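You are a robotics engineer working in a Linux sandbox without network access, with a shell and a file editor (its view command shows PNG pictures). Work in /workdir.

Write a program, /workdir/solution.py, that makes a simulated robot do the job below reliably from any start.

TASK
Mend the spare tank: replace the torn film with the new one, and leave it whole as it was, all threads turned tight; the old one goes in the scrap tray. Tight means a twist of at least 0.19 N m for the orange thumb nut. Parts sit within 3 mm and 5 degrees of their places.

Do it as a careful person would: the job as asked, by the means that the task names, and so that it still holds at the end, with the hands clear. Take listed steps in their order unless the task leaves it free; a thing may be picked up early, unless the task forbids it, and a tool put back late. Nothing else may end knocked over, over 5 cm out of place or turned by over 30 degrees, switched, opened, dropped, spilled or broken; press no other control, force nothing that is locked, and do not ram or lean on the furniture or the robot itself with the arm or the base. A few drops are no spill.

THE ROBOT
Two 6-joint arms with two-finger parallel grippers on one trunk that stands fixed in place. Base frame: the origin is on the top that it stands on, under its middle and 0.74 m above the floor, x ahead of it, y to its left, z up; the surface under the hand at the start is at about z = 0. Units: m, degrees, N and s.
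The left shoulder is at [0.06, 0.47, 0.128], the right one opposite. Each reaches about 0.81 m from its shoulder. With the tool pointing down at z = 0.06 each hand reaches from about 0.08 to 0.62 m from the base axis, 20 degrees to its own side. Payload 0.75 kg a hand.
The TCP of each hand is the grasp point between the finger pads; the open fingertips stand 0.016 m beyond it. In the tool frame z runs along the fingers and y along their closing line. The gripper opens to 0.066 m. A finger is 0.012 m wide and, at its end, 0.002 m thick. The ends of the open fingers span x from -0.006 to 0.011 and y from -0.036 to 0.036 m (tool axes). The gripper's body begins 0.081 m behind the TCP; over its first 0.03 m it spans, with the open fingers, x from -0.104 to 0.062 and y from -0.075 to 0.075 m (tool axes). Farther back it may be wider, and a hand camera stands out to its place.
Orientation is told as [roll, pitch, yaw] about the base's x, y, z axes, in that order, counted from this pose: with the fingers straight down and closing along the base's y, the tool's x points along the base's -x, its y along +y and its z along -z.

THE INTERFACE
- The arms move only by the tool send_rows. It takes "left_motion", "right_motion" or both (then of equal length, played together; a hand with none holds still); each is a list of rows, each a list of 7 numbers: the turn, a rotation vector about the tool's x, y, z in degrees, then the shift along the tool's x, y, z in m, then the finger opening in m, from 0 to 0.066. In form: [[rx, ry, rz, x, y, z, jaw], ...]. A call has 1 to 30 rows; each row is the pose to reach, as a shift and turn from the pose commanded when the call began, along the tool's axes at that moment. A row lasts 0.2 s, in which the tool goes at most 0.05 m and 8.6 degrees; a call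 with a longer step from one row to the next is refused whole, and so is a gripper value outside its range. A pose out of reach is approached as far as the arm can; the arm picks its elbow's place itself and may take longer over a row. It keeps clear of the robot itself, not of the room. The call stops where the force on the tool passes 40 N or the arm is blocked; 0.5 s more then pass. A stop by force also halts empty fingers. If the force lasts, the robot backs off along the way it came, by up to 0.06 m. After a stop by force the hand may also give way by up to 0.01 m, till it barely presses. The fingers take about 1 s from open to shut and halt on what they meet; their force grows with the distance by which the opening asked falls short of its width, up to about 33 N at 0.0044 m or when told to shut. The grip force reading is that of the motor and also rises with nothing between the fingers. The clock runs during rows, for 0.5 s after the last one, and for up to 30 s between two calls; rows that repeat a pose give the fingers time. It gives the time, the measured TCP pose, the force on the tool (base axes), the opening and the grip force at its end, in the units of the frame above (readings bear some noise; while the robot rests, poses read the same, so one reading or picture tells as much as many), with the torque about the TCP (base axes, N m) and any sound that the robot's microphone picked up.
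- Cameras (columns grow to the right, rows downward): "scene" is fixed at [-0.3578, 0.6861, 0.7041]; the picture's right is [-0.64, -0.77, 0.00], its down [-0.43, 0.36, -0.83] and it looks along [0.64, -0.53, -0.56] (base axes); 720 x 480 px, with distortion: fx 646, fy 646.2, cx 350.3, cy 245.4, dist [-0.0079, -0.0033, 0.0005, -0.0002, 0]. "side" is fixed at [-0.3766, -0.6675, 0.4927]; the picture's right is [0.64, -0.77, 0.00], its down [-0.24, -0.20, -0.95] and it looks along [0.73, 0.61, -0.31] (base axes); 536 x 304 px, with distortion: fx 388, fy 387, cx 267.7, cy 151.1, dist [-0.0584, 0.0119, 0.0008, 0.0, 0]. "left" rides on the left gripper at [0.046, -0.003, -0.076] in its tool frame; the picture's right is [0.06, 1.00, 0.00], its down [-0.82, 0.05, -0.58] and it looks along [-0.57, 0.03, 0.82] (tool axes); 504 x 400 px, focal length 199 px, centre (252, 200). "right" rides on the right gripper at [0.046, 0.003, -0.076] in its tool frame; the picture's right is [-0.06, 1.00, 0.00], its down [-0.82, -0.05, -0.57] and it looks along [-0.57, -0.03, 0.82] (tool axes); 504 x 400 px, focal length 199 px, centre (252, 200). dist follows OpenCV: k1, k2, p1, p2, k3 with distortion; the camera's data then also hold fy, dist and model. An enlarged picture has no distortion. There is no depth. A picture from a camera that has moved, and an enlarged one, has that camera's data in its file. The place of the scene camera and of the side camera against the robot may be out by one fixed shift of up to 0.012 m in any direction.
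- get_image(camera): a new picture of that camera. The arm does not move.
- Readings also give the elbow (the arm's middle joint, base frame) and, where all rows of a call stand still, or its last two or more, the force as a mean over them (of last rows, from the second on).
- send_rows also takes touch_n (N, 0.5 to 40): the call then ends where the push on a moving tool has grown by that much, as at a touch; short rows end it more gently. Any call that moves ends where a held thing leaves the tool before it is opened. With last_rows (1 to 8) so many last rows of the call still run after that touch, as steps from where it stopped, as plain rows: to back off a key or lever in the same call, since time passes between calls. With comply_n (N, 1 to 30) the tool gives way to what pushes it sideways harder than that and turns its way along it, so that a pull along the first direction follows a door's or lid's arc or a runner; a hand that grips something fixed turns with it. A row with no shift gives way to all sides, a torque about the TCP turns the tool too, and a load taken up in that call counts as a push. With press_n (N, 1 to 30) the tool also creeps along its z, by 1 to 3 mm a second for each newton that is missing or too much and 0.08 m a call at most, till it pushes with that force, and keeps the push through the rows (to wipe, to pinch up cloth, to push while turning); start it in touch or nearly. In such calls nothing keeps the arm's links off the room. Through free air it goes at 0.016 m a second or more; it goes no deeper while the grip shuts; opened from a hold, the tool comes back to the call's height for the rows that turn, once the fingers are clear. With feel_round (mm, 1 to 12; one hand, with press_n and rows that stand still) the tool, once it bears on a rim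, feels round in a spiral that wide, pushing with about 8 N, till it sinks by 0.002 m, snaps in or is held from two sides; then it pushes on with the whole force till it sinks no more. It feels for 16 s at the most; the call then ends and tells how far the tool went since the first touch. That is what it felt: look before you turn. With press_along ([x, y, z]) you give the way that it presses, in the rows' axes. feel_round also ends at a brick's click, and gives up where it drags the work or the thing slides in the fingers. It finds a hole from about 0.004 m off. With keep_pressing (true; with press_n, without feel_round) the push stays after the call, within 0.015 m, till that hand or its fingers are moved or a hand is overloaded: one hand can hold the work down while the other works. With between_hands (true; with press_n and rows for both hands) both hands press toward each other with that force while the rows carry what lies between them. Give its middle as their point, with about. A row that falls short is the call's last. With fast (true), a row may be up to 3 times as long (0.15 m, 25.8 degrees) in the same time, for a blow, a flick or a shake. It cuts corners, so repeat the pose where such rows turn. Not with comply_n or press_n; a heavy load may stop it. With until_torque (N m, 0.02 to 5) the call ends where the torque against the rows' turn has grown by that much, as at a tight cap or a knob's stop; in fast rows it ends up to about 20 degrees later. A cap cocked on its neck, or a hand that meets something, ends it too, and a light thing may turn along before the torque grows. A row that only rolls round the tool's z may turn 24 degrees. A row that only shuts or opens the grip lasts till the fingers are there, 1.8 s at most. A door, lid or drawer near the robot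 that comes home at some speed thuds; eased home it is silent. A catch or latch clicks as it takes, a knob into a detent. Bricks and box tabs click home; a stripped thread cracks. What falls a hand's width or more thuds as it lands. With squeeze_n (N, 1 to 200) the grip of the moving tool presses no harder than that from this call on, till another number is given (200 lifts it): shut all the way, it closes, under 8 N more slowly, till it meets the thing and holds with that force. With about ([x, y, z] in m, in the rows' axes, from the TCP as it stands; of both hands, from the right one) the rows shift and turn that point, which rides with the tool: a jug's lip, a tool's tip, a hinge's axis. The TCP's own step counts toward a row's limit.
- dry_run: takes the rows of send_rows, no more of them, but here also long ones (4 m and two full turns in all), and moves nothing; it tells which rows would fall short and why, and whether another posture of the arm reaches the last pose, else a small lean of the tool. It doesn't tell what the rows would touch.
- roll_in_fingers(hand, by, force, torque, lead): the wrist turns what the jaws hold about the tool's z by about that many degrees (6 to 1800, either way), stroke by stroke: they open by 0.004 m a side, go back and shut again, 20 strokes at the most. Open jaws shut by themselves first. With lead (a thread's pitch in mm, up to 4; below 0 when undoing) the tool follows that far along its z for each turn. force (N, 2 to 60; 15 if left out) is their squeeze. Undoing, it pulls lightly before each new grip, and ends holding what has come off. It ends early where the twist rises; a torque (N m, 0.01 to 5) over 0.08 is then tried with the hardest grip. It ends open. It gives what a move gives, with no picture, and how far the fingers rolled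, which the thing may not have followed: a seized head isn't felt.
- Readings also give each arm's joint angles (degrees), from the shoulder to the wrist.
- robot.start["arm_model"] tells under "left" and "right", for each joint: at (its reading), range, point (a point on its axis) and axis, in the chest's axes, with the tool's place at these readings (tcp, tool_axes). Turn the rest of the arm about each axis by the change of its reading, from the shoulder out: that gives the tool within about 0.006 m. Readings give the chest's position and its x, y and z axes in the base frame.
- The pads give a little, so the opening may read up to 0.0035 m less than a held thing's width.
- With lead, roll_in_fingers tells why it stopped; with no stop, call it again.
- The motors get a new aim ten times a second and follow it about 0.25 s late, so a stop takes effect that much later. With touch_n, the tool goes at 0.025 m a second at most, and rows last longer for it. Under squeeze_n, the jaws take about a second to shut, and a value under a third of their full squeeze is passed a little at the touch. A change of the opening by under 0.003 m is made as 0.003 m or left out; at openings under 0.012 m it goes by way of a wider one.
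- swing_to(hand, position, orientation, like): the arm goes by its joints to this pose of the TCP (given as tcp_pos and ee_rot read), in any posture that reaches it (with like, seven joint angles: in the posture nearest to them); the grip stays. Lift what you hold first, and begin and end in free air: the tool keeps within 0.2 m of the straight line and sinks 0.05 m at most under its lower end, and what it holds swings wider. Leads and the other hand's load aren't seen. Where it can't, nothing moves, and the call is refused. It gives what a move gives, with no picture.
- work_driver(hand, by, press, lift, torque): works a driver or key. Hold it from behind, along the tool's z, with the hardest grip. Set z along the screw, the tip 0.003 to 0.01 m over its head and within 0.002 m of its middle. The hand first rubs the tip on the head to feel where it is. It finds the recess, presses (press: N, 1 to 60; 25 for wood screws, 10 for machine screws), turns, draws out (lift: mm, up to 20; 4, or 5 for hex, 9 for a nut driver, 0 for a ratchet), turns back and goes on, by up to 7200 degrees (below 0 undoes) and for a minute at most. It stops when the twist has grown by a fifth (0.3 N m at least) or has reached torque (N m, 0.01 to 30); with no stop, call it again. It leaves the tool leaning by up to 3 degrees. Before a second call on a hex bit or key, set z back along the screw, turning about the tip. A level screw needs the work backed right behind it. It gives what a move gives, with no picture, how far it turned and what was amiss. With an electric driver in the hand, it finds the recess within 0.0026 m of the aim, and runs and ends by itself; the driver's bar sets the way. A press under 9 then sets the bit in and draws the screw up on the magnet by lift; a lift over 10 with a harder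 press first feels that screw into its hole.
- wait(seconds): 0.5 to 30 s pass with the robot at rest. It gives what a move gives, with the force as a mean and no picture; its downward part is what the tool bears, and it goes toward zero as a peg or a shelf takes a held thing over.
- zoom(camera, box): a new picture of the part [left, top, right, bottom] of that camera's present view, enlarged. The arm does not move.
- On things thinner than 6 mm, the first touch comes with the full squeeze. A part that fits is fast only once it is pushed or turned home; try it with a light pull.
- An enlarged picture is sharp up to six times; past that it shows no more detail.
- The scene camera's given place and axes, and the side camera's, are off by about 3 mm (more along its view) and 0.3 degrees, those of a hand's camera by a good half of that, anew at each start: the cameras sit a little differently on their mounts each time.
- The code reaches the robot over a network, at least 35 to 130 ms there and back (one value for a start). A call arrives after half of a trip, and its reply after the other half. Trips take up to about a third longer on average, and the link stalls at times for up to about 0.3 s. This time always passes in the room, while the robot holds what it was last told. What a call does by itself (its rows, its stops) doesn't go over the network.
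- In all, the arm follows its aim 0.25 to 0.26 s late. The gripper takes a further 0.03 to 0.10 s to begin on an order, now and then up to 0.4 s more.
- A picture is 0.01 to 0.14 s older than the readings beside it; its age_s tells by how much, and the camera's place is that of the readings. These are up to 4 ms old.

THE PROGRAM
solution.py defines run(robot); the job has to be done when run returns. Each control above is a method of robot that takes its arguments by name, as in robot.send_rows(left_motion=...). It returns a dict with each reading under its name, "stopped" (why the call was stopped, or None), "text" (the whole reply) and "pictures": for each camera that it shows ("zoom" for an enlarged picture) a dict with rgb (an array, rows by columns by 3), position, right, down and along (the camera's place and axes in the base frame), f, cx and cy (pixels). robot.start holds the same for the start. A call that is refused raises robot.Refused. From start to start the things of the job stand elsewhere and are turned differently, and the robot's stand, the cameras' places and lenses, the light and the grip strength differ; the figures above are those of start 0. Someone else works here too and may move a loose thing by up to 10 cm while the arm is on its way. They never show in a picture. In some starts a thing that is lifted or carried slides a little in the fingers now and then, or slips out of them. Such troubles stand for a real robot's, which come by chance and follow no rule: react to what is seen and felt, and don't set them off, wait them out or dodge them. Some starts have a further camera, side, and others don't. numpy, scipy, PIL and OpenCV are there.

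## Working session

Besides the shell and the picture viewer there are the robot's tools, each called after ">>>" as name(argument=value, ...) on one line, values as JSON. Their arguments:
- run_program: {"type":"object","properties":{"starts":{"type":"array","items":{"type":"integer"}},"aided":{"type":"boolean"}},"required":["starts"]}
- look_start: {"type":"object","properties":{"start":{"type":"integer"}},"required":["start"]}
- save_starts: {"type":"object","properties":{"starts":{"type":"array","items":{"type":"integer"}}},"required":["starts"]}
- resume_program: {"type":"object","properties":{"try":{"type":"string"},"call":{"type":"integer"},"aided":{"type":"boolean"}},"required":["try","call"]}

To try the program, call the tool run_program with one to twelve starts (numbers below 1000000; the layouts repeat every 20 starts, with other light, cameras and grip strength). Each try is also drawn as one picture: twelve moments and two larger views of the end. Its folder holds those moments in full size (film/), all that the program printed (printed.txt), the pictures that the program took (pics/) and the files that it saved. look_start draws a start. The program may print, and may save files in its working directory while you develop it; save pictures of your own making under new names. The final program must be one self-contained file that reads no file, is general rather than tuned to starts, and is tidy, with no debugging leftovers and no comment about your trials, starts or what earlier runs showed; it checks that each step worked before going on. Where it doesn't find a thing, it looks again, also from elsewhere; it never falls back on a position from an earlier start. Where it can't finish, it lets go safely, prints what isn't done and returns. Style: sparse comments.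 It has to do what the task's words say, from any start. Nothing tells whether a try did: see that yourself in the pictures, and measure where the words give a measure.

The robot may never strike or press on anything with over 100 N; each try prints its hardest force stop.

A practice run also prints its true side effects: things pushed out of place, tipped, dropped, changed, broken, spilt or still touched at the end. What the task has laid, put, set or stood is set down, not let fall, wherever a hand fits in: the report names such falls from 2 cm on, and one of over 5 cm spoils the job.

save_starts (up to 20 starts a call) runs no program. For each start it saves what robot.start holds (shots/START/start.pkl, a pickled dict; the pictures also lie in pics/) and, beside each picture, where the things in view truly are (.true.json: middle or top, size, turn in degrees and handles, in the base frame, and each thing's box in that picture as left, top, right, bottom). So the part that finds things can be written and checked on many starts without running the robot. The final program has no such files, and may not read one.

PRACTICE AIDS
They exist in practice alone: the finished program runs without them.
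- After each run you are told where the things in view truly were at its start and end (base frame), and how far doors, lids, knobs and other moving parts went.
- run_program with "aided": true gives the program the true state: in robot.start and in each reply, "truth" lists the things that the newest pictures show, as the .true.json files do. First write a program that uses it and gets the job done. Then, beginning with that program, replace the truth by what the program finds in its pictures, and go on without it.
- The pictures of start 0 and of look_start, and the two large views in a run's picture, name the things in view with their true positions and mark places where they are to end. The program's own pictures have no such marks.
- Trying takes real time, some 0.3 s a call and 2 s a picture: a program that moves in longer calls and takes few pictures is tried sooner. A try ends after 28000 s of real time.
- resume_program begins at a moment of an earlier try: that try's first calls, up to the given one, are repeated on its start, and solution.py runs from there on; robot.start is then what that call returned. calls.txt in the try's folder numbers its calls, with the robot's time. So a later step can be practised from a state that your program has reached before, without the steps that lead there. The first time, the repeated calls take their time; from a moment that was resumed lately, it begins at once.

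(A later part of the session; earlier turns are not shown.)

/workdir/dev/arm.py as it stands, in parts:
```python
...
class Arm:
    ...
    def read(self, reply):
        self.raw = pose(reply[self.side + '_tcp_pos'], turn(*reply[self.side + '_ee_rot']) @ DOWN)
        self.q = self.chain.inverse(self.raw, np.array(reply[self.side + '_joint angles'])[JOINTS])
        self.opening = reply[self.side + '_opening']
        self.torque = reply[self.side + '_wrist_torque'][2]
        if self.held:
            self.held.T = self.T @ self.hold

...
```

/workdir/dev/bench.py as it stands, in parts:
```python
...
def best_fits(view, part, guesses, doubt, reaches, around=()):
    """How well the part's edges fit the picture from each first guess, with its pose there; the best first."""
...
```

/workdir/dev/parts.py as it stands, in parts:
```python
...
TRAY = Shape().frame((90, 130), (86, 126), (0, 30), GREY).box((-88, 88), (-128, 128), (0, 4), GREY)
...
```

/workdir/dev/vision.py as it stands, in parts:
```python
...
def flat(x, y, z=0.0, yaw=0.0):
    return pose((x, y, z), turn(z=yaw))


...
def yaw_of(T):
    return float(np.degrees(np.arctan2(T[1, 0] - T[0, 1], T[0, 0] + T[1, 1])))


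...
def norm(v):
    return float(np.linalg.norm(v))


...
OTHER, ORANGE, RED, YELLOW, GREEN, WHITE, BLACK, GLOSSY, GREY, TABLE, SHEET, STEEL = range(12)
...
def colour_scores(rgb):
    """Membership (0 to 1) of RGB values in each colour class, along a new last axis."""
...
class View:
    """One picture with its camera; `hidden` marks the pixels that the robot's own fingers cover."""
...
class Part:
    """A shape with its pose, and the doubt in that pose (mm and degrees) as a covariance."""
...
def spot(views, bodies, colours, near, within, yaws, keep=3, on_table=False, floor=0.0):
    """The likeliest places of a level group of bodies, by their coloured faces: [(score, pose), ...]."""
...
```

View /tmp/a.jpg

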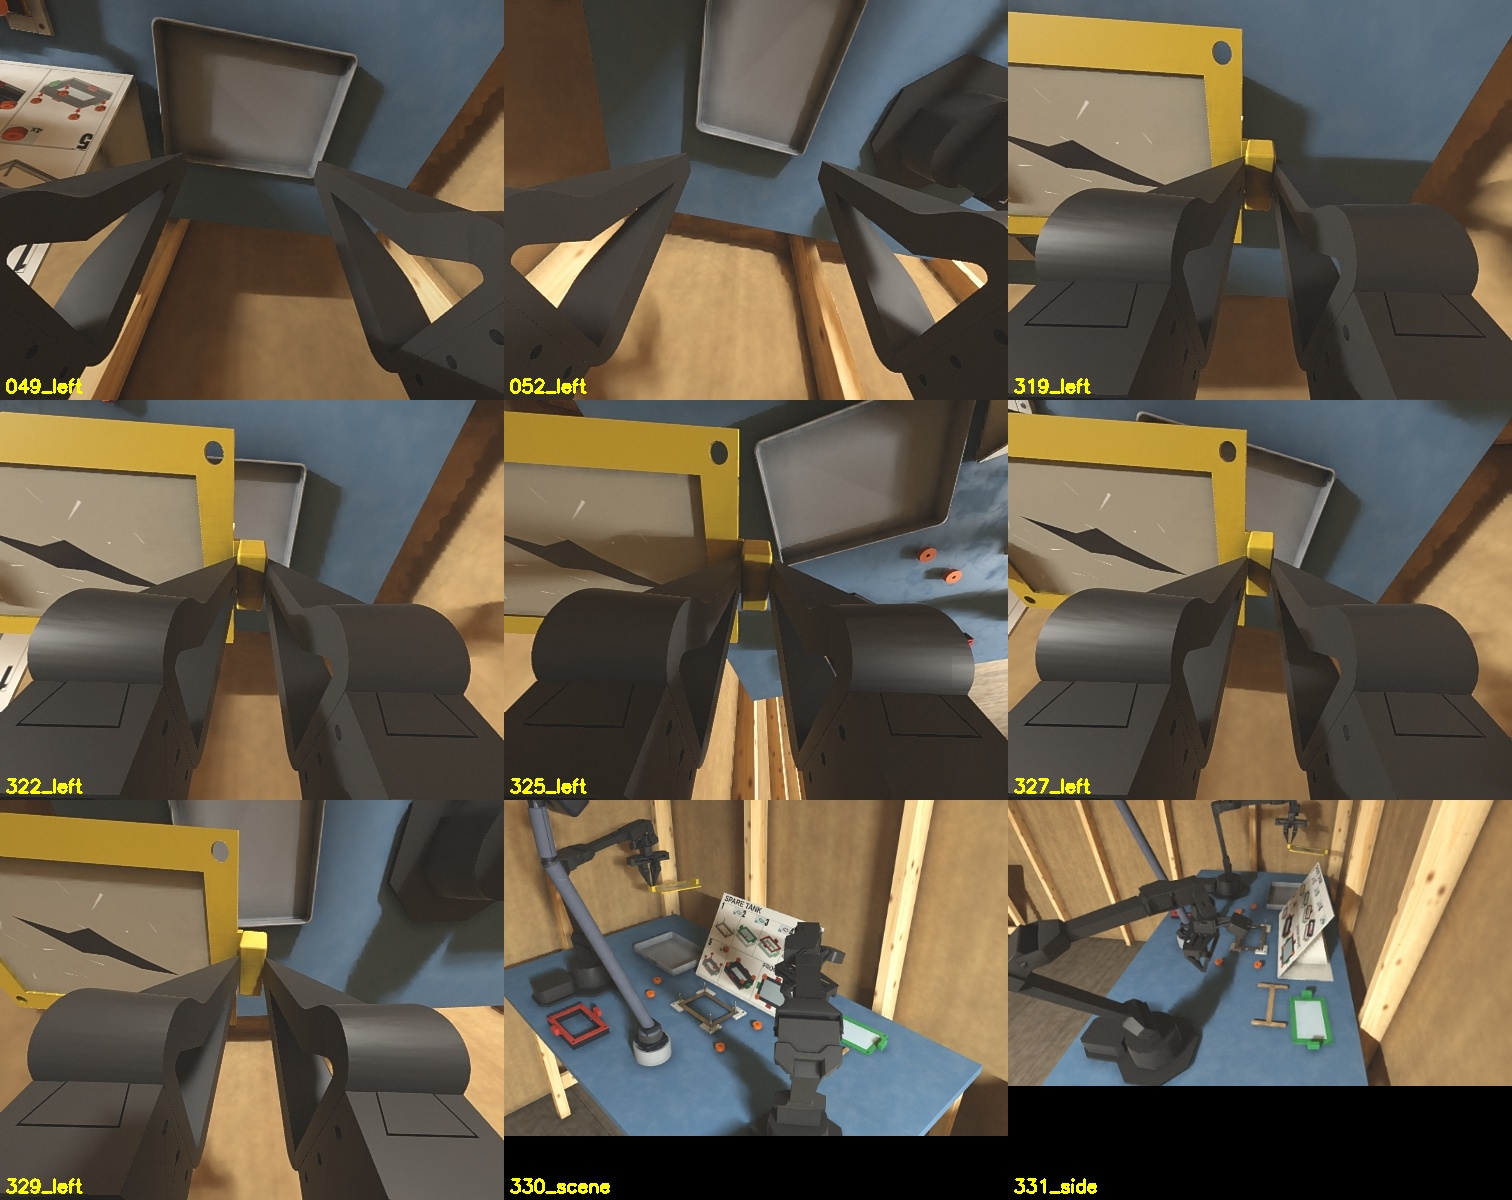

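```bash
cd /workdir; sed -n 470,700p solution.py
```

```text
            shown = [v.colour_at(grid, c) - on_table * v.colour_at(grid, TABLE) for v in views]
            image = np.minimum(image, np.mean(shown, axis=0))
        turns = (cv2.getRotationMatrix2D((middle, middle), -yaw, 1) for yaw in yaws)
        total = total + np.array([cv2.filter2D(np.float32(image), -1, cv2.warpAffine(kernel, M, mask.shape),
                                               borderType=cv2.BORDER_CONSTANT) for M in turns])
    best = total.max(0) / (len(colours) + on_table) * np.all(np.abs(grid[..., :2] - near) <= within, axis=-1)
    found = []
    for _ in range(keep):
        at = np.unravel_index(best.argmax(), best.shape)
        found.append((float(best[at]), flat(*grid[at][:2], floor, yaws[total[:, at[0], at[1]].argmax()])))
        best[np.linalg.norm(grid - grid[at], axis=-1) < 0.6 * half] = 0
    return found


# ---------------------------------------------------------------- the things (mm; x across the tank, y along it)

OUTER, INNER = (56, 83), (41, 68)
CORNERS = [(-1, -1), (1, -1), (1, 1), (-1, 1)]


def film_shape(colour):
    shape = Shape().frame(OUTER, INNER, (0, 4), colour).box((-41, 41), (-68, 68), (1.5, 2), SHEET)
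    for s in (-1, 1):
        shape.box((-15, 15), (s * 87, s * 99), (0, 20), colour, 1.5).box((-15, 15), (s * 83, s * 88), (0, 4), colour)
    return shape


OLD_FILM, NEW_FILM = film_shape(YELLOW), film_shape(GREEN)
GASKET = Shape().frame(OUTER, INNER, (0, 3), RED)
RIM = Shape().frame(OUTER, INNER, (0, 19.99), BLACK).frame(OUTER, INNER, (19.99, 20), GLOSSY, 0.004)
NUT = Shape().cylinder(0, 0, 13.3, (5, 15), ORANGE).cylinder(0, 0, 6, (0, 5), ORANGE)
NUT.cylinder(0, 0, 3.2, (-0.01, 15.01), STEEL)
PLATE = Shape().frame(OUTER, INNER, (7.99, 8), STEEL)
STOPS = Shape()
for sx, sy in CORNERS:
    PLATE.cylinder(sx * 48.5, sy * 75.5, 3, (8, 47.3), STEEL).cylinder(sx * 48.5, sy * 75.5, 2.2, (47.3, 48), STEEL)
    RIM.cylinder(sx * 48.5, sy * 75.5, 4, (20, 20.01), BLACK)
    STOPS.box((sx * 28, sx * 72.5), (sy * 83.7, sy * 99.4), (0, 7), WHITE, 1.0)
    STOPS.box((sx * 56.7, sx * 72.5), (sy * 50, sy * 84.7), (0, 7), WHITE, 1.0)
for sx in (-1, 1):
    GASKET.box((sx * 60, sx * 72), (-15, 15), (0, 18), RED, 1.5).box((sx * 56, sx * 61), (-15, 15), (0, 3), RED)
TRAY = Shape().frame((90, 130), (86, 126), (0, 30), GREY).box((-88, 88), (-128, 128), (0, 4), GREY)
TRAY.edges = Shape().box((-90, 90), (-130, 130), (0, 30), GREY, spacing=0.004).edges
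LEAFLET = Shape().box((0, 305), (-210, 210), (-2, 0), WHITE, spacing=0.005)
LEAFLET_FOOT = Shape().box((0, 30), (-210, 210), (0, 2), WHITE, spacing=0.02)
LEAFLET_SLOPE = pose(rotation=turn(y=-60.2))
KEEP_CLEAR = Shape().box((-90, 90), (-120, 120), (0, 50), OTHER, spacing=0.05)
GROUND = Shape().box((-2000, 2000), (-2000, 2000), (-10, 0), TABLE, spacing=9)
COLOURS = {OLD_FILM: YELLOW, NEW_FILM: GREEN, GASKET: RED, RIM: GLOSSY, NUT: ORANGE, TRAY: GREY}
FEWEST_EDGES = {OLD_FILM: 300, NEW_FILM: 300, GASKET: 300, RIM: 300, NUT: 70, TRAY: 170}
SYMMETRY = {OLD_FILM: (0, 180), NEW_FILM: (0, 180), NUT: range(0, 360, 45)}

# How each thing is taken: the tool's poses on it, the opening before and in the grip, and its play there (tool axes).
Grip = namedtuple('Grip', 'holds jaw width play')
FILM_GRIP = Grip([down(0, s * 0.093, 0.022, yaw) for s in (-1, 1) for yaw in (0, 180)],
                 0.028, 0.012, (2, 0.3, 2, 2, 3, 0.7))
GRIPS = {
    OLD_FILM: FILM_GRIP,
    NEW_FILM: FILM_GRIP,
    GASKET: FILM_GRIP._replace(holds=[down(s * 0.066, 0, 0.021, yaw) for s in (-1, 1) for yaw in (-90, 90)]),
    RIM: Grip([down(sx * 0.0485, sy * 0.026, 0.021, -90 * sy) for sx, sy in CORNERS],
              0.03, 0.015, (2, 0.4, 2, 3, 3, 0.7)),
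    NUT: Grip([down(0, 0, 0.019, yaw) for yaw in range(0, 360, 30)], 0.04, 0.026, (2, 0.3, 1.5, 0.7, 3, 0.1)),
}
KNOB = np.array([0, 0, 0.01])


def nut_resting(tilt):
    """A nut on the table with its top leaning toward x and its knob's middle over the origin."""
    s, c = np.sin(np.radians(tilt)), np.cos(np.radians(tilt))
    return pose((0, 0, max(0.0133 * s + 0.005 * abs(c), 0.006 * s + 0.01 * c)), turn(y=tilt)) @ pose(-KNOB)


# ---------------------------------------------------------------- the fingers as their camera sees them

# Outline of one shut finger in the tool frame: the tip's two corners, then round the blade and its knuckle.
FINGER = np.array([[8.4, -0.1, 15.5], [-1.9, -0.2, 15.5], [-26.6, 6.8, -51.7], [-38, 12, -63], [-12, 2, -75],
                   [11, 39, -69], [29, 22, -54], [31, 18, -52], [19.2, 22.2, -35.5]]) / 1000


def finger(T, opening, side):
    return apply(T, (FINGER + (0, opening / 2, 0)) * (1, side, 1))


def hide_fingers(view, T, opening):
    for side in (-1, 1):
        polygon = np.clip(view.project(finger(T, opening, side)), -2e4, 2e4)
        cv2.fillPoly(view.hidden, [np.round(polygon).astype(np.int32)], 1)
    grow = 2 * round(view.f / 90) + 1
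    view.hidden = cv2.dilate(view.hidden, np.ones((grow, grow), np.uint8))


def finger_edges(view, bodies):
    opening, T = bodies[0]
    points, normals = [], []
    for side in (-1, 1):
        corners = finger(T, opening, side)
        middle = view.project(0.35 * (corners[0] + corners[1]) + 0.15 * (corners[2] + corners[-1]))
        for a, b, start, end in ((0, 1, 0.15, 0.85), (1, 2, 0.03, 0.45), (0, -1, 0.03, 0.4)):
            line = corners[a] + (corners[b] - corners[a]) * np.linspace(start, end, 30)[:, None]
            first, last = view.project(line[[0, -1]])
            normal = unit(last - first)[::-1] * (1, -1)
            points += list(line)
            normals += [normal * np.sign(normal @ (first - middle))] * len(line)
    seen = view.shows(view.project(points), 4)
    return np.array(points)[seen], np.array(normals)[seen], *(np.full(seen.sum(), v) for v in (BLACK, OTHER, 0))


# ---------------------------------------------------------------- the arms

JOINTS = [0, 1, 3, 4, 5, 6]
WIDE = 0.066
DEAD_BAND = np.array([0.3, 0.66, 0.36, 0.1, 0.03, 0.24])
SCATTER = np.array([0.08, 0.09, 0.12, 0.11, 0.16, 0.11])
DROOP = np.array([0, 150, 150, 0, 0, 0])


class Chain:
    """An arm's kinematics in the base frame; joint angles in degrees."""

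    def __init__(self, model, chest):
        self.at = np.array(model['at'])[JOINTS]
        self.range = np.array(model['range'])[JOINTS]
        self.points = apply(chest, np.array(model['point'])[JOINTS])
        self.axes = unit(np.array(model['axis'])[JOINTS]) @ chest[:3, :3].T
        self.tool = chest @ pose(model['tcp'], Rotation.from_matrix(np.array(model['tool_axes']).T).as_matrix())

    def forward(self, q):
        T, axes, points = np.eye(4), [], []
        for R, axis, point in zip(rotmat(self.axes * (q - self.at)[:, None]), self.axes, self.points):
            axes.append(T[:3, :3] @ axis)
            points.append(apply(T, point))
            T = T @ pose(point - R @ point, R)
        T = T @ self.tool
        return T, np.c_[np.cross(axes, T[:3, 3] - np.array(points)) * np.pi / 180, axes].T

    def inverse(self, goal, q):
        q = np.array(q, float)
        for _ in range(40):
            T, J = self.forward(q)
            error = np.r_[goal[:3, 3] - T[:3, 3], rotvec(goal[:3, :3] @ T[:3, :3].T)]
            step = np.linalg.lstsq(J, error, rcond=None)[0]
            q += step / max(1.0, np.abs(step).max() / 15)
            if np.abs(step).max() < 1e-3:
                break
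        return q


class Arm:
    """One arm. Each joint droops, and trails its command by a dead band, which every motion here takes up first.

    A Kalman filter follows what is left of the joints' sag and the commanded pose, which cannot be read.
    """

    def __init__(self, robot, side):
        self.robot, self.side = robot, side
        start = robot.start
        chest = pose(start['chest position'], Rotation.from_matrix(np.array(start['chest axes']).T).as_matrix())
        self.chain = Chain(start['arm_model'][side], chest)
        self.bias, self.cov = np.eye(4), np.diag([25.0] * 3 + [9.0] * 3)
        self.held, self.hold, self.calibrated = None, np.eye(4), False
        self.sag, self.way, self.filter = np.zeros(6), np.zeros(6), np.eye(12) * 0.05
        self.read(start)
        self.anchor(self.aim(self.q), 0.004, 0.7)
        self.jaw = min(self.opening, WIDE)
        self.sign = sign = 1 if side == 'left' else -1
        axes = [[0.0595 * sign, 0.9982, 0], [-0.8165, 0.0487 * sign, -0.575], [-0.574, 0.034 * sign, 0.818]]
        self.mount = pose((0.046, -0.003 * sign, -0.076), Rotation.from_matrix(np.transpose(axes)).as_matrix())

    @property
    def T(self):
        """Where the tool is: its readings, with the offset that its camera last found."""
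        return self.offset(self.raw, self.bias)

    def offset(self, T, bias):
        """The pose shifted and turned on the spot by a bias, which swings round with the shoulder."""
        H = flat(0, 0, 0, self.heading(T))
        bias = H @ bias @ inv(H)
        return pose(T[:3, 3] + bias[:3, 3], bias[:3, :3] @ T[:3, :3])

    def read(self, reply):
        self.raw = pose(reply[self.side + '_tcp_pos'], turn(*reply[self.side + '_ee_rot']) @ DOWN)
        self.q = self.chain.inverse(self.raw, np.array(reply[self.side + '_joint angles'])[JOINTS])
        self.opening = reply[self.side + '_opening']
        self.torque = reply[self.side + '_wrist_torque'][2]
        if self.held:
            self.held.T = self.T @ self.hold

    def correct(self, motion):
        T, H = motion @ self.T, flat(0, 0, 0, self.heading(self.raw))
        self.bias = inv(H) @ pose(T[:3, 3] - self.raw[:3, 3], T[:3, :3] @ self.raw[:3, :3].T) @ H
        if self.held:
            self.held.T = T @ self.hold

    def heading(self, T):
        x, y = T[:2, 3] - self.chain.points[0, :2]
        return np.degrees(np.arctan2(y, x))

    def twist(self, T):
        """The wrist's turn from the middle of its range."""
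        return wrap(tool_yaw(T) - self.heading(T))

    def spare(self, T):
        """How far the pose is (m) from the ends of the arm's reach, of the wrist's bend and turn, and of its side."""
        shoulder, elbow, wrist = self.chain.points[[1, 2, 4]]
        out = apply(T @ inv(self.chain.tool), wrist) - shoulder
        upper, fore, span, level = norm(elbow - shoulder), norm(wrist - elbow), norm(out), norm(out[:2])
        corner = np.arccos(np.clip((fore ** 2 + span ** 2 - upper ** 2) / (2 * fore * span), -1, 1))
        slope = np.arctan2(out[2], level) - corner
        bend = np.degrees(np.arccos(np.clip(np.r_[unit(out[:2]) * np.cos(slope), np.sin(slope)] @ T[:3, 2], -1, 1)))
        near, twist = min(level, norm(T[:2, 3] - shoulder[:2])), abs(self.twist(T))
        own_side = max(T[0, 3] - 0.03, self.sign * T[1, 3] + 0.04)
        return min(upper + fore - span, near - 0.16, own_side, (bend - 25) / 300, (122 - bend) / 300,
                   (172 - twist) / 1000)

    def swing(self, A, B):
        """The change of yaw from A to B, the way that the wrist can go."""
        return self.heading(B) + self.twist(B) - self.heading(A) - self.twist(A)

    def blend(self, A, B, share):
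        spin = self.swing(A, B)
        lean = rotvec(A[:3, :3].T @ turn(z=-spin) @ B[:3, :3])
        return pose(A[:3, 3] + (B - A)[:3, 3] * share, turn(z=spin * share) @ A[:3, :3] @ rotmat(lean * share))

    def between(self, A, B, step, angle=5.5):
        """Poses from A (left out) to B that slow down at the end."""
        turning = abs(self.swing(A, B)) + np.degrees(norm((B - A)[:3, 2]))
        steps = np.r_[np.ones(int(max(norm((B - A)[:3, 3]) / step, turning / angle) + 0.1)), 0.55, 0.25, 0.1]
        return [self.blend(A, B, share) for share in np.cumsum(steps) / steps.sum()]

    def joints(self, T, near):
```

```bash
cd /workdir; sed -n 700,975p solution.py; ls dev; cat dev/build.sh
```

```text
    def joints(self, T, near):
        return self.chain.inverse(self.offset(T, pose(-self.bias[:3, 3], self.bias[:3, :3].T)), near)

    def aim(self, q):
        return self.chain.forward(q + self.way * DEAD_BAND + DROOP * self.chain.forward(q)[1][2] + self.sag)[0]

    def anchor(self, command, metres, degrees):
        self.command = command
        self.filter = block_diag(self.filter[:6, :6], np.eye(3) * metres ** 2, np.eye(3) * degrees ** 2)

    def learn(self, wanted, travel):
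        change = np.eye(12)
        change[6:9, 9:] = np.radians(np.cross(travel, np.eye(3)))
        P = change @ self.filter @ change.T + np.diag([0.002 + 0.05 * norm(travel)] * 6 + [0] * 6)
        H = np.c_[-np.eye(6), np.linalg.inv(self.chain.forward(self.q)[1])]
        gain = P @ H.T @ np.linalg.inv(H @ P @ H.T + np.diag(SCATTER ** 2 + (self.way == 0)))
        x = gain @ np.clip(self.q - wanted, -2, 2)
        self.sag, self.filter = self.sag + x[:6], P - gain @ H @ P
        self.command = pose(self.command[:3, 3] + x[6:9], rotmat(x[9:]) @ self.command[:3, :3])

    def send(self, rows, **options):
        """Play rows, each a pose relative to the commanded one and an opening; gives why they were stopped."""
        before, self.jaw = self.raw, rows[-1][1]
        numbers = [[float(v) for v in (*rotvec(T[:3, :3]), *T[:3, 3], jaw)] for T, jaw in rows]
        reply = self.robot.send_rows(**{self.side + '_motion': numbers}, **options)
        self.read(reply)
        travel, turned = norm(self.raw[:3, 3] - before[:3, 3]), abs(wrap(tool_yaw(self.raw) - tool_yaw(before)))
        leaned = norm(self.raw[:3, 2] - before[:3, 2]) ** 2
        self.cov = self.cov + np.diag([0.02 + 40 * travel + 0.01 * turned + 40 * leaned] * 3
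                                      + [2 * travel + 0.002 * turned + 4 * leaned] * 3)
        stopped = reply['stopped'] or ('out of reach' if 'out of reach' in reply['text'] else None)
        if stopped:
            self.anchor(self.aim(self.q), 0.004, 0.7)
        else:
            self.command = self.command @ pose(numbers[-1][3:6], rotmat(numbers[-1][:3]))
        return stopped

    def follow(self, path, jaw=None, free=True, **options):
        """Go through the poses, one a row; gives why the motion was stopped, or None."""
        jaw = self.jaw if jaw is None else jaw
        for first in range(0, len(path), 30):
            origin, q, last, rows = self.command, self.q, self.q.copy(), []
            for T in path[first:first + 30]:
                q = self.joints(T, q)
                moves = np.abs(q - last) > 0.03
                self.way[moves], last[moves] = np.sign(q - last)[moves], q[moves]
                rows.append((inv(origin) @ self.aim(q), jaw))
            stopped = self.send(rows, **options)
            if stopped:
                return stopped
            if free and first + 30 >= len(path):
                self.learn(q, self.command[:3, 3] - origin[:3, 3])
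        return None

    def move(self, goal, jaw=None, step=0.03, **options):
        return self.follow(self.between(self.T, goal, step), jaw, **options)

    def miss(self, goal):
        """How far the tool is from the goal; a degree counts as 0.002 m."""
        return max(norm(goal[:3, 3] - self.T[:3, 3]), 0.002 * norm(rotvec(goal[:3, :3].T @ self.T[:3, :3])))

    def settle(self, goal, within, jaw=None, step=0.03):
        """Move through free air until the readings agree with the goal."""
        for _ in range(4):
            stopped = self.move(goal, jaw, step)
            if stopped or self.miss(goal) < within:
                return stopped
        return None

    def grip(self, jaw):
        return self.send([(np.eye(4), jaw)] * 2)

    def spin(self, start, steps, pace=23.5, **options):
        """Wrist turns from a pose, anticlockwise as seen from above: [(degrees, opening), ...]."""
        self.way[:] = 0
        origin = inv(self.command) @ self.aim(self.joints(start, self.q))
        rows, at, jaw = [], 0.0, None
        for by, opening in steps:
            n = int(np.ceil(abs(by) / pace))
            rows += [(origin @ flat(0, 0, 0, -at - by * k / n), opening) for k in range(opening == jaw, n + 1)]
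            at, jaw = at + by, opening
        return self.send(rows, **options)

    def picture(self, box=None):
        if box is None:
            view = View(self.robot.get_image(camera=self.side)['pictures'][self.side])
        else:
            view = View(self.robot.zoom(camera=self.side, box=[int(v) for v in box])['pictures']['zoom'])
        camera = self.T @ self.mount
        view.eye, view.axes = camera[:3, 3], camera[:3, :3].T
        return view

    def look(self, box=None):
        view = self.picture(box)
        hide_fingers(view, self.T, self.opening)
        return view

    def calibrate(self):
        """Find how the camera sits on its mount, from the open fingertips in its picture."""
        fingers = Part('fingers', self.opening, self.T, (3, 3, 3, 0.2, 0.2, 0.2))
        fit = Fit([self.picture((140, 110, 364, 288))], [fingers], (5, 3, 1, 1), edges=finger_edges)
        self.calibrated = fit.share(fingers) > 0.7
        if self.calibrated:
            self.mount = inv(self.T) @ inv(fit.motion(0)) @ self.T @ self.mount


class Camera:
    """A fixed camera, whose given place is corrected against the tank."""
    held = None

    def __init__(self, robot, name):
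        self.robot, self.name, self.motion = robot, name, np.eye(4)
        self.first = View(robot.start['pictures'][name])
        self.T, self.cov = pose(self.first.eye), np.diag([100.0] * 3 + [0.16] * 3)

    def correct(self, motion):
        self.motion = motion @ self.motion

    def look(self):
        view = View(self.robot.get_image(camera=self.name)['pictures'][self.name])
        view.move(self.motion)
        return view


# ---------------------------------------------------------------- room to move


def ring(low, high, z):
    """Points round a level rectangle."""
    xs, ys = (np.linspace(a, b, 2 + int((b - a) / 0.025)) for a, b in zip(low[:2], high[:2]))
    return np.array([(x, y, z) for x in xs for y in ys if x in xs[[0, -1]] or y in ys[[0, -1]]])


BODY = np.vstack([ring((-x0, -y), (x1, y), z) for x0, x1, y, z in (
    (0.03, 0.03, 0.056, -0.05), (0.025, 0.025, 0.075, -0.07), (0, 0.062, 0.013, -0.065), (0, 0.062, 0.013, -0.1),
    (0.104, 0, 0.032, -0.09), (0.104, 0, 0.032, -0.13), (0.035, 0.035, 0.035, -0.2))])
GRIPPER = np.vstack([BODY, ring((-0.007, -0.022), (0.011, 0.022), 0.016)])


def blades(opening):
    """Points on the ends of both fingers."""
    return np.array([(x, side * (opening / 2 + y), 0.016 - h) for h in (0, 0.008, 0.016, 0.028) for side in (-1, 1)
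                     for x in np.linspace(-0.003 - 0.37 * h, 0.009 + 0.21 * h, 4) for y in (0, 0.002 + 0.42 * h)])


# The robot's own camera pole and arm bases, as capsules: two ends and a radius.
CAPSULES = [((0.004, 0, 0.09), (-0.18, 0, 0.6), 0.019),
            ((0, 0, 0), (0, 0, 0.075), 0.036), ((0, 0, 0), (0, 0, 0.025), 0.055),
            *(((0.06, y, 0), (0.06, y, 0.15), 0.07) for y in (-0.47, 0.47)),
            *(((0.06, y, 0), (-0.09, y, 0), 0.085) for y in (-0.47, 0.47))]
PLAN = level_grid((0.3, 0.0), (0.55, 0.75))


class Room:
    """What stands higher than the hands travel, and where the table is bare."""

    def __init__(self):
        self.leaflet, self.wall = None, np.inf
        self.bare = np.zeros(PLAN.shape[:2], np.uint8)

    def add_table(self, view):
        bare = np.uint8(cv2.blur(view.colour_at(PLAN, TABLE), (3, 3)) > 0.5)
        self.bare |= cv2.erode(bare, np.ones((3, 3), np.uint8))

    def on_table(self, shape, T):
        """Whether bare table has been seen round a thing."""
        around = np.linalg.norm(PLAN[..., :2] - T[:2, 3], axis=2) < norm(shape.bounds()[1][:2]) + 0.1
        return self.bare[around].sum() > 100

    def clearance(self, poses, load=None):
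        """For each pose, how near (m) the gripper and its load (a shape and its pose in the tool) come to anything."""
        points = GRIPPER
        if load:
            low, high = load[0].bounds()
            points = np.vstack([points, apply(load[1], ring(low, high, 0)), apply(load[1], ring(low, high, high[2]))])
        poses = np.asarray(poses)
        P = np.einsum('mij,nj->mni', poses[:, :3, :3], points) + poses[:, None, :3, 3]
        gaps = [self.wall - P[..., 0]]
        for a, b, radius in CAPSULES:
            along, Q = np.subtract(b, a), P - a
            share = np.clip(Q @ along / (along @ along), 0, 1)
            gaps.append(np.linalg.norm(Q - share[..., None] * along, axis=-1) - radius)
        if self.leaflet:
            Q, (low, high) = apply(inv(self.leaflet.T), P), LEAFLET.bounds()
            top = apply(self.leaflet.T, high)[2]
            gaps.append(np.max([Q[..., 2], np.abs(Q[..., 1]) - high[1], P[..., 2] - top], axis=0))
        return np.min(gaps, axis=(0, 2))

    def ease(self, arm, poses, load=None):
        """The least margin (m) that these poses leave, in room and in reach."""
        return min(self.clearance(poses, load).min(), *(arm.spare(T) for T in poses))

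    def route(self, arm, goal):
        """The poses to pass on a short, clear way to the goal; None if there is none."""
        load, start = arm.held and (arm.held.shape, arm.hold), arm.T
        wanted = min(0.03, self.clearance([start, goal], load).min() - 0.002)
        reach = min(0.01, arm.spare(start), arm.spare(goal)) - 0.005
        ways = [[goal]]
        for share in (0.5, 0.0, 1.0):
            half = arm.blend(start, goal, share)
            for dx, dy in np.mgrid[-0.24:0.25:0.04, -0.24:0.25:0.04].reshape(2, -1).T:
                via = pose((start[:3, 3] + goal[:3, 3]) / 2 + (dx, dy, 0), half[:3, :3])
                ways.append([via, goal])
        ways += [[raised(start, h - start[2, 3]), raised(goal, h - goal[2, 3]), goal] for h in (0.2, 0.3)]
        ways.sort(key=lambda way: np.linalg.norm(np.diff([T[:3, 3] for T in [start] + way], axis=0), axis=1).sum()
                  + 0.01 * len(way))
        best, margin = None, min(0.005, wanted)
        for way in ways:
            poses = [T for A, B in zip([start] + way, way) for T in arm.between(A, B, 0.02, 10)]
            if all(arm.spare(T) > reach for T in poses):
                gap = self.clearance(poses, load).min()
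                if gap >= wanted:
                    return way
                if gap > margin:
                    best, margin = way, gap
        return best

    def places(self, shape, taken, margin):
        """Points on the bare table with room for the shape, beside the (shape, pose) bodies that have theirs."""
        bare = self.bare.copy()
        for other, T in taken:
            corners = (apply(T, ring(*other.bounds(), 0))[:, :2] - PLAN[0, 0, :2]) / CELL
            cv2.fillConvexPoly(bare, cv2.convexHull(np.int32(np.round(corners))), 0)
        size = 2 * np.int32((shape.bounds()[1][1::-1] + margin) / CELL) + 1
        return PLAN[::2, ::2][cv2.erode(bare, np.ones(size, np.uint8), borderValue=0)[::2, ::2] > 0]


# ---------------------------------------------------------------- seeing and getting about

HOVER, EMPTY, SURE = 0.092, 0.007, 0.46
SEATED = (0.7, 0.7, 0.1, 0.05, 0.05, 0.4)
LYING = (4, 4, 0.5, 0.3, 0.3, 3)
STUDS = np.array([(sx * 0.0485, sy * 0.0755, 0.0) for sx, sy in CORNERS])


def hover(T):
    return T @ pose((0, 0, max(0.04, HOVER - T[2, 3]) / T[2, 2]))


def best_fits(view, part, guesses, doubt, reaches, around=()):
    """How well the part's edges fit the picture from each first guess, with its pose there; the best first."""
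    found = []
    for T in guesses:
        trial = Part(part.name, part.shape, T, doubt)
        fit = Fit([view], [trial, *around], reaches)
        found.append((fit.count(trial) / max(FEWEST_EDGES[part.shape], fit.expected[0] + 8), fit.motion(0) @ T))
    return sorted(found, key=SCORE, reverse=True)


def frame_pose(view, part, guesses):
    """The likeness and the pose of a film, the gasket or the rim, which may lie aslant."""
    doubt, reaches = (10, 10, 10, 6, 6, 4), (20, 12, 8, 4, 2, 1)
    best = best_fits(view, part, guesses, doubt, reaches)[0]
    if best[0] < 0.85:
        leans = [pose(rotation=turn(x=x, y=y)) for x, y in ((-14, 0), (14, 0), (0, -18), (0, 18))]
        leaned = [T @ lean for T in guesses for lean in leans]
        best = max(best, *best_fits(view, part, leaned, doubt, reaches), key=SCORE)
        nudged = [best[1] @ flat(x, y) for x, y in product((0, -0.012, 0.012), repeat=2)]
        best = max(best, *best_fits(view, part, nudged, doubt, reaches[2:]), key=SCORE)
    return best


def register(view, arm, parts, standing, fixed):
    """Fit the parts to a hand's picture, after a search for the standing ones; if these are fixed, the hand is off."""
    firsts = [{}]
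    if standing:
        distance, doubt = norm(view.eye - standing[0].T[:3, 3]), np.sqrt(np.diag(arm.cov + standing[0].cov))
        span = min(0.045, 2.5 * np.hypot(doubt[:2].max() / 1000, np.radians(doubt[3:5].max()) * distance))
        if span > 0.004:
            motion = search(view, parts, standing, span, max(0.002, span / 12), np.arange(-3, 4) * min(3.0, doubt[5]))
            firsts.append({arm if fixed else standing[0]: motion})
    reaches = (6, 4, 2, 1, 1) if firsts[1:] or arm.held else (3, 2, 1, 1)
    fit = max((Fit([view], parts, reaches, arm, first) for first in firsts), key=Fit.count)
    if arm.held and fit.share(arm.held) < 0.55:
        fit = max(fit, Fit([view], parts, (20, 12) + reaches, arm), key=Fit.count)
    if standing and not fixed and fit.share(*standing) < 0.7:
arm.py
bench.py
build.sh
debug.py
ev.py
exp10.py
exp11.py
exp12.py
exp6.py
exp7.py
exp8.py
exp9.py
final.py
fm.py
hand.py
job.py
ks.py
lg.sh
mk.py
mont.py
parts.py
pic.py
refit.py
replay.py
room.py
sub.py
t1.py
t10.py
t11.py
t12.py
t13.py
t14.py
t15.py
t16.py
t17.py
t18.py
t19.py
t2.py
t20.py
t21.py
t22.py
t23.py
t24.py
t25.py
t26.py
t27.py
t28.py
t29.py
t3.py
t4.py
t5.py
t6.py
t9.py
tools.py
vision.py
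#!/bin/bash
# [RESUME="'dir',n"] build.sh main.py : dev build with hooks
cd /workdir/dev; cat vision.py parts.py hand.py arm.py room.py bench.py job.py "$@" debug.py > ../solution.py; echo "RESUME = ($RESUME)" >> ../solution.py; python3 -m py_compile ../solution.py
```

```bash
cd /workdir; cp solution.py old/final_b.py; cat dev/t26.py | head -60; cat dev/debug.py | head -90; ls shots | wc -l; ls shots | tr '\n' ' '
```

```text
exec(open('/workdir/dev/refit.py').read().split("if __name__")[0])
run='029_start5324'; R=Run(run)
rs=[r for r in pickle.load(open('/workdir/runs/%s/fits.pkl'%run,'rb')) if r['call']==372]
r=rs[1]; v,parts,arm=rebuild(R,r)
fit=Fit([v],parts,r['reaches'],arm,{(parts+[arm])[k]:M for k,M in r['first'].items()})
print([(p.name,m,e,P6(p.T)) for p,m,e in zip(parts,fit.matched,fit.expected)])
im=show(fit,v,5)
raw=cv2.resize(v.rgb.astype(np.uint8)[...,::-1],None,fx=5,fy=5,interpolation=cv2.INTER_CUBIC)
cv2.imwrite('/tmp/a.jpg',np.hstack([im[:1000,100:900],raw[:1000,100:900]]))
print(v.rgb[100,70:115].astype(int).tolist())


# ======== development hooks ========
import re, pickle, os, time, traceback, inspect
np.set_printoptions(precision=4, suppress=True, linewidth=170)
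_LOG = []
_state = dict(n=0, fits=0, t=0, truth={})
def L(*a):
    with open('log.txt', 'a') as f: print(re.sub(r' +', ' ', ' '.join(map(str, ('[%d %.0fs]' % (_state['n'], _state['t']), *a)))).replace('[ ', '[').replace(', ', ' '), file=f)
def P6(T): return '(%.1f %.1f %.1f|%.1f %.1f %.1f)' % (*(T[:3, 3] * 1000), *Rotation.from_matrix(T[:3, :3] if T[2, 2] > 0 else T[:3, :3] @ DOWN).as_euler('xyz', degrees=True))
def draw(view, bodies, s=1.5, edges=None):
    im = cv2.resize(np.clip(view.rgb * 1.2, 0, 255).astype(np.uint8)[..., ::-1], None, fx=s, fy=s, interpolation=cv2.INTER_CUBIC)
    cs, _ = cv2.findContours(cv2.resize(view.hidden, None, fx=s, fy=s, interpolation=cv2.INTER_NEAREST), cv2.RETR_LIST, cv2.CHAIN_APPROX_NONE)
    cv2.drawContours(im, cs, -1, (255, 255, 0), 1)
    if not bodies: return im
    P, N, a, b, o = (edges or outline)(view, bodies)
    if len(P) == 0: return im
    px = view.project(P); tol = max(1, .4e-3 * view.f / np.median(view.depth(P))); seen, q = find_edges(view, P, N, a, b, round(2 * tol))
    for p, e, qq in zip(px, seen, q):
        cv2.circle(im, tuple(((p + .5) * s * 16 - 8).astype(int)), 16, (0, 255, 0) if qq > .25 and norm(p - e) < tol else (255, 0, 255), -1, cv2.LINE_AA, 4)
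    return im
_Fit = Fit
_FITS = []
_view_init = View.__init__
def _vi(self, picture): _view_init(self, picture); self.call = _state['n']
View.__init__ = _vi
class Fit(_Fit):
    def __init__(self, views, parts, *a, **kw):
        _Fit.__init__(self, views, parts, *a, **kw)
        if 'edges' not in kw and getattr(views[0], 'call', None):
            v = views[0]; names = {id(s): n for n, s in globals().items() if isinstance(s, Shape)}
            _FITS.append(dict(call=v.call, eye=v.eye, axes=v.axes, hidden=cv2.imencode('.png', v.hidden)[1], parts=[(p.name, names[id(p.shape)], p.T.copy(), p.cov.copy(), h) for p, h in zip(self.parts, self.held)], arm=self.arm and (self.arm.T, self.arm.cov), reaches=a[0], first={self.movers.index(k): M for k, M in (a[2] if len(a) > 2 else {}).items()}, x=self.x, matched=self.matched, expected=self.expected, who=inspect.stack(0)[1].function))
        _state['fits'] += 1
        who = '<'.join(f.function for f in inspect.stack(0)[1:3])
        name = 'f%04d_%03d' % (_state['n'], _state['fits'])
        L('fit', name, who, ' '.join('%s %d/%d' % (p.name[:4], m, e) + (' ' + P6(self.motion(i) @ p.T) if e and (np.abs(self.x[i]).max() > .25 or self.held[i]) else '') for i, (p, m, e) in enumerate(zip(self.parts, self.matched, self.expected)) if e), 'arm', self.x[-1].round(2) if self.arm else '')
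        if DRAW and not (who.endswith("nut_pose") and len(a[0]) == 3):
            ims = [draw(v, [(p.shape, self.apparent(i) @ p.T) for i, p in enumerate(self.parts)], edges=kw.get('edges')) for v in views]
            h = max(i.shape[0] for i in ims)
            cv2.imwrite(name + '.jpg', np.hstack([cv2.copyMakeBorder(i, 0, h - i.shape[0], 0, 0, cv2.BORDER_CONSTANT) for i in ims]), [cv2.IMWRITE_JPEG_QUALITY, 85])
DRAW = False
def _enc(o):
    out = {k: v for k, v in o.items() if k != 'pictures'}
    out['pictures'] = {c: dict(p, rgb=cv2.imencode('.png', p['rgb'])[1]) for c, p in o.get('pictures', {}).items()}
    return out
def _dec(o):
    return dict(o, pictures={c: dict(p, rgb=cv2.imdecode(p['rgb'], 1)) for c, p in o['pictures'].items()})
def _truth(o):
    new = {}
    for t in o.get('truth') or []: new.setdefault(t['name'], []).append(t)
    for n, ts in new.items():
        text = ' '.join('(%.0f %.0f %.0f y%.0f t%.0f)' % (*(np.array(t['centre']) * 1000), t['yaw'], t['tilt']) for t in ts if 'centre' in t)
        if text != _state['truth'].get(n, (0, 0))[1]: L('   TRUTH', n, text)
        _state['truth'][n] = ts, text
class _Spy:
    def __init__(self, robot):
        self._r = robot; self.start = robot.start; self.Refused = robot.Refused; self._old = []
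        if RESUME:
            old, start = pickle.load(open('/workdir/runs/%s/log.pkl' % RESUME[0], 'rb'))
            self._old = old[:RESUME[1]]; self.start = _dec(start)
            if len(RESUME) > 2:
                _LOG.extend(self._old); _state['n'] = len(self._old)
                self.start = dict(self.start, **{k: v for k, v in robot.start.items() if k.startswith(('left', 'right', 'truth'))})
    def __getattr__(self, name):
        def call(**kw):
            global DRAW
            _state['n'] += 1
            DRAW = _state['n'] >= len(self._old) or DRAW_ALL
            if _state['n'] <= len(self._old):
                oname, okw, o = self._old[_state['n'] - 1]
                assert oname == name and ('left_motion' in kw) == ('left_motion' in okw), ('replay diverged', _state['n'], name, oname)
                o = _dec(o); kw = okw
            else:
                try: o = getattr(self._r, name)(**kw)
                except self._r.Refused as e:
                    L('REFUSED', name, str(e)[:300], kw); raise
            _state['t'] = o.get('time_s', _state['t'])
            _LOG.append((name, kw, _enc(o)))
            if name not in ('get_image', 'zoom'):
                side = kw.get('hand') or ('left' if 'left_motion' in kw else 'right')
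                extra = [l for l in o['text'].split('\n') if not l.startswith(('left', 'right', 'chest', 'time_s'))]
                opts = {k: v for k, v in kw.items() if not k.endswith('_motion') and k != 'hand'}
                if side + '_tcp_pos' in o:
                    L(name[:4], side[0], len(kw.get(side + '_motion', [])), opts or '', (np.array(o[side + '_tcp_pos']) * 1000).round(1), o[side + '_ee_rot'], 'F', o[side + '_ft_force'], 'Tz', o[side + '_wrist_torque'][2], 'op %.1f' % (o[side + '_opening'] * 1000), o[side + '_grip_force'], (o["stopped"] or "")[8:17].replace("in ", "STOP "), " | ".join(e[:200] for e in extra if not e.startswith("stopped")), (o["stopped"] or "").split(": ")[-1][:0 if "as was asked" in (o["stopped"] or "") else 90], '<'.join([f.function for f in inspect.stack(0)[2:7] if f.function not in ('follow', 'move')][:2]))
                else: L(name, o['text'][:300])
            _truth(o)
            return o
        return call
def truth(name): return _state['truth'][name][0]
_run = run
59
0 1 10 11 11330 12 12331 13 1320 13332 14 14333 15 15334 16 16335 17 17336 18 18337 19 19338 2 20339 2321 3 300 301 302 303 304 305 306 307 308 309 310 311 312 313 314 315 316 317 318 319 3322 4 4323 5 5324 6 6325 7 7326 8 8327 9 9328 
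```

```bash
cd /workdir; cat > dev/t30.py <<'E'
import sys,json,glob,cv2,numpy as np
exec(open('/workdir/old/final_b.py').read())
d=glob.glob('/workdir/runs/031_start400')[0]
def load(n):
    j=json.load(open(f'{d}/pics/{n}.json')); j['rgb']=cv2.imread(f'{d}/pics/{n}.png')[...,::-1]; return j
tray=Part('tray',TRAY,np.eye(4))
ims=[]
for n in ['049_left','052_left','008_scene','017_scene','018_side']:
    v=View(load(n))
    print(n)
    for score,T in spot([v],[(TRAY,np.eye(4))],[GREY],(0.365,0.43),(0.14,0.14),range(-90,90,6),2,True,0):
        l,T2=best_fits(v,tray,[T],(10,10,5,2,2,4),(25,15,8,4,2))[0]
        g=[T2@flat(x,y) for x,y in product((0,-0.02,0.02),repeat=2)]
        l3,T3=best_fits(v,tray,g,(10,10,3,1,1,4),(15,8,4,2))[0]
        print('  %.2f'%score,T[:2,3].round(3),round(yaw_of(T)),'| %.2f'%l,T2[:3,3].round(3),round(yaw_of(T2)),'| %.2f'%l3,T3[:3,3].round(3),round(yaw_of(T3)))
    l3,T3=best_fits(v,tray,[flat(.365+x,.43+y) for x,y in product((0,-0.02,0.02),repeat=2)],(10,10,3,1,1,4),(15,8,4,2))[0]
    print('  true %.2f'%l3,T3[:3,3].round(3),round(yaw_of(T3)))
    s=colour_scores(v.smooth)
    if 'left' in n: ims.append(np.hstack([v.rgb[...,::-1],np.dstack([s[...,TABLE],s[...,GREY],s[...,GREY]])*255]))
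cv2.imwrite('/tmp/a.jpg',np.vstack(ims))
E
python3 dev/t30.py
```

```text
049_left
  0.28 [0.365 0.506] 12 | 0.46 [ 0.36   0.513 -0.001] 4 | 0.46 [ 0.36   0.513 -0.001] 4
  0.12 [0.329 0.402] -30 | 0.02 [ 0.328  0.402 -0.001] -31 | 0.06 [ 0.325  0.427 -0.   ] -29
  true 0.86 [ 0.365  0.438 -0.002] 4
052_left
  0.30 [0.361 0.518] 12 | 0.41 [ 0.361  0.518 -0.001] 4 | 0.49 [ 0.362  0.498 -0.001] 4
  0.17 [0.473 0.514] -72 | 0.03 [ 0.474  0.513 -0.   ] -72 | 0.05 [ 0.447  0.521 -0.   ] -70
  true 0.74 [ 0.366  0.436 -0.001] 4
008_scene
  0.33 [0.357 0.446] 0 | 0.47 [ 0.361  0.444 -0.001] 1 | 0.62 [ 0.363  0.424 -0.001] 0
  0.23 [0.349 0.33 ] 72 | 0.13 [0.349 0.335 0.002] 72 | 0.13 [0.362 0.33  0.001] 73
  true 0.61 [ 0.363  0.425 -0.002] 0
017_scene
  0.34 [0.325 0.426] -18 | 0.17 [ 0.323  0.426 -0.001] -17 | 0.21 [ 0.352  0.435 -0.001] -16
  0.24 [0.369 0.53 ] -42 | 0.06 [0.371 0.53  0.001] -42 | 0.13 [0.356 0.545 0.001] -42
  true 0.47 [ 0.366  0.424 -0.001] -1
018_side
  0.23 [0.505 0.294] -6 | 0.29 [ 0.499  0.294 -0.001] -4 | 0.32 [ 0.493  0.275 -0.   ] -1
  0.21 [0.309 0.362] -12 | 0.38 [ 0.31   0.358 -0.002] -11 | 0.39 [ 0.31   0.358 -0.002] -10
  true 0.43 [0.34  0.432 0.   ] -1[ WARN:0@4.215] global loadsave.cpp:1063 imwrite_ Unsupported depth image for selected encoder is fallbacked to CV_8U.
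```

View /tmp/a.jpg

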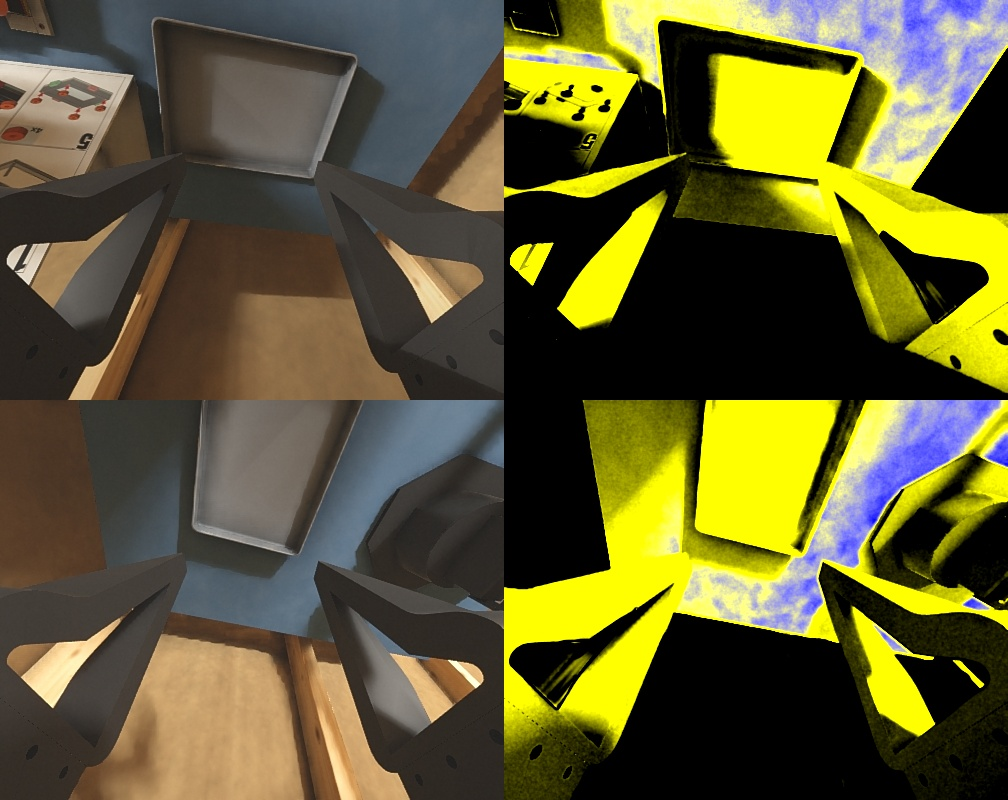

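```bash
cd /workdir; ls runs | wc -l; ls runs | sed 's/_start.*//' | uniq -c | tr '\n' ' '; ls shots/3 shots/3/pics; python3 - <<'E'
import json,glob
f=glob.glob('/workdir/shots/3/pics/*scene*.true.json')[0]
for t in json.load(open(f)): 
    if 'tray' in str(t): print(t)
E
du -sh runs; df -h /workdir | tail -1; cat dev/t27.py | head -50
```

```text
105
     12 020       8 021      12 022      11 023      12 024      12 025       2 026      12 029      12 030      12 031 shots/3:
pics
start.pkl

shots/3/pics:
000_left.json
000_left.png
000_left.true.json
000_right.json
000_right.png
000_right.true.json
000_scene.json
000_scene.png
000_scene.true.json
000_side.json
000_side.png
000_side.true.json
9.5G	runs
/dev/vda        252G   12G   70G  14% /
import re,glob,sys,collections
C=collections.Counter()
for d in sorted(sum((glob.glob('/workdir/runs/%s_*'%r) for r in sys.argv[1:]),[])):
    try: lines=open(d+'/log.txt').read().split('\n')
    except OSError: continue
    cur=None; seq=[]; z0=None
    for l in lines:
        m=re.match(r'\[(\d+) (\d+)s\] +(.*)',l)
        if not m: continue
        t=m[3]
        if t.startswith('CARRY'): cur=t.split()[1]
        if not t.startswith('send'): continue
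        z=float(re.search(r'\[\S+ \S+ (\S+) ?\] \[',t)[1]); f=re.search(r' F \[(\S+) (\S+) (\S+)\]',t); F=sum(float(v)**2 for v in f.groups())**.5
        if 'slide<' in t: seq.append((round(z-z0,1),round(F),'STOP' in t))
        elif seq:
            C[cur,len(seq)]+=1
            if sum(abs(s[0])<1 for s in seq)>=2 or max(s[1] for s in seq)>12: print(d[-12:],m[1],cur,' '.join('%s/%d%s'%(a,b,'s'*c) for a,b,c in seq))
            seq=[]
        z0=z
print(sorted(C.items()))
```

```bash
cd /workdir; cat shots/3/pics/000_scene.true.json | head -c 1500; echo; cat > dev/t31.py <<'E'
# collect the hand pictures of the tray (first close looks, and looks with the torn film held)
import sys,json,glob,cv2,numpy as np,pickle,re
def truth(s):
    for f in glob.glob('/workdir/shots/%d/pics/*.true.json'%(s%20)):
        j=json.load(open(f)); j=j['things'] if isinstance(j,dict) else j
        for t in j:
            if t['name']=='scrap tray': return np.array(t['centre'][:2])
out=[]
for d in sorted(glob.glob('/workdir/runs/*')):
    s=int(d.split('start')[1]); c=truth(s)
    for f in sorted(glob.glob(d+'/pics/*_left.json')):
        j=json.load(open(f)); p=np.array(j['position']); n=int(f.split('/')[-1].split('_')[0])
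        if 0.335<p[2]<0.372 and np.linalg.norm(p[:2]-c)<0.1 and n<140: out.append((d,f,c))
pickle.dump(out,open('/tmp/traypics.pkl','wb')); print(len(out),len({o[0] for o in out}))
E
python3 dev/t31.py
```

```text
{"time_s": 0.0, "things": [{"name": "new film", "centre": [0.084, -0.252, 0.015], "size": [0.198, 0.112, 0.02], "yaw": 10.0, "tilt": 3, "foot_top_z": [-0.001, 0.031], "box": [417, 334, 512, 445]}, {"name": "red gasket", "centre": [0.14, 0.01, 0.021], "size": [0.166, 0.144, 0.018], "yaw": -90.0, "tilt": 0, "foot_top_z": [0.012, 0.03], "box": [321, 257, 420, 328]}, {"name": "black tank rim", "centre": [0.14, 0.01, 0.025], "size": [0.166, 0.112, 0.02], "yaw": -90.0, "tilt": 0, "foot_top_z": [0.015, 0.035], "box": [321, 247, 420, 327]}, {"name": "orange thumb nut", "centre": [0.091, 0.086, 0.042], "size": [0.027, 0.027, 0.015], "yaw": -90.0, "tilt": 0, "foot_top_z": [0.035, 0.05], "box": [319, 266, 333, 279]}, {"name": "orange thumb nut", "centre": [0.091, -0.065, 0.042], "size": [0.027, 0.027, 0.015], "yaw": -90.0, "tilt": 0, "foot_top_z": [0.035, 0.05], "box": [379, 307, 393, 322]}, {"name": "orange thumb nut", "centre": [0.188, 0.086, 0.042], "size": [0.027, 0.027, 0.015], "yaw": -90.0, "tilt": 0, "foot_top_z": [0.035, 0.05], "box": [350, 238, 363, 250]}, {"name": "orange thumb nut", "centre": [0.188, -0.065, 0.042], "size": [0.027, 0.027, 0.015], "yaw": -90.0, "tilt": 0, "foot_top_z": [0.035, 0.05], "box": [409, 275, 423, 289]}, {"name": "torn film", "centre": [0.14, 0.01, 0.018], "size": [0.198, 0.112, 0.02], "yaw": -90.0, "tilt": 0, "foot_top_z": [0.008, 0.028], "box": [321, 254, 419, 328]}, {"name": "scrap", "top": [0.265, 0.38, 0.004], "size": [0.254, 0.174], "yaw": -90.0
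167 81
```

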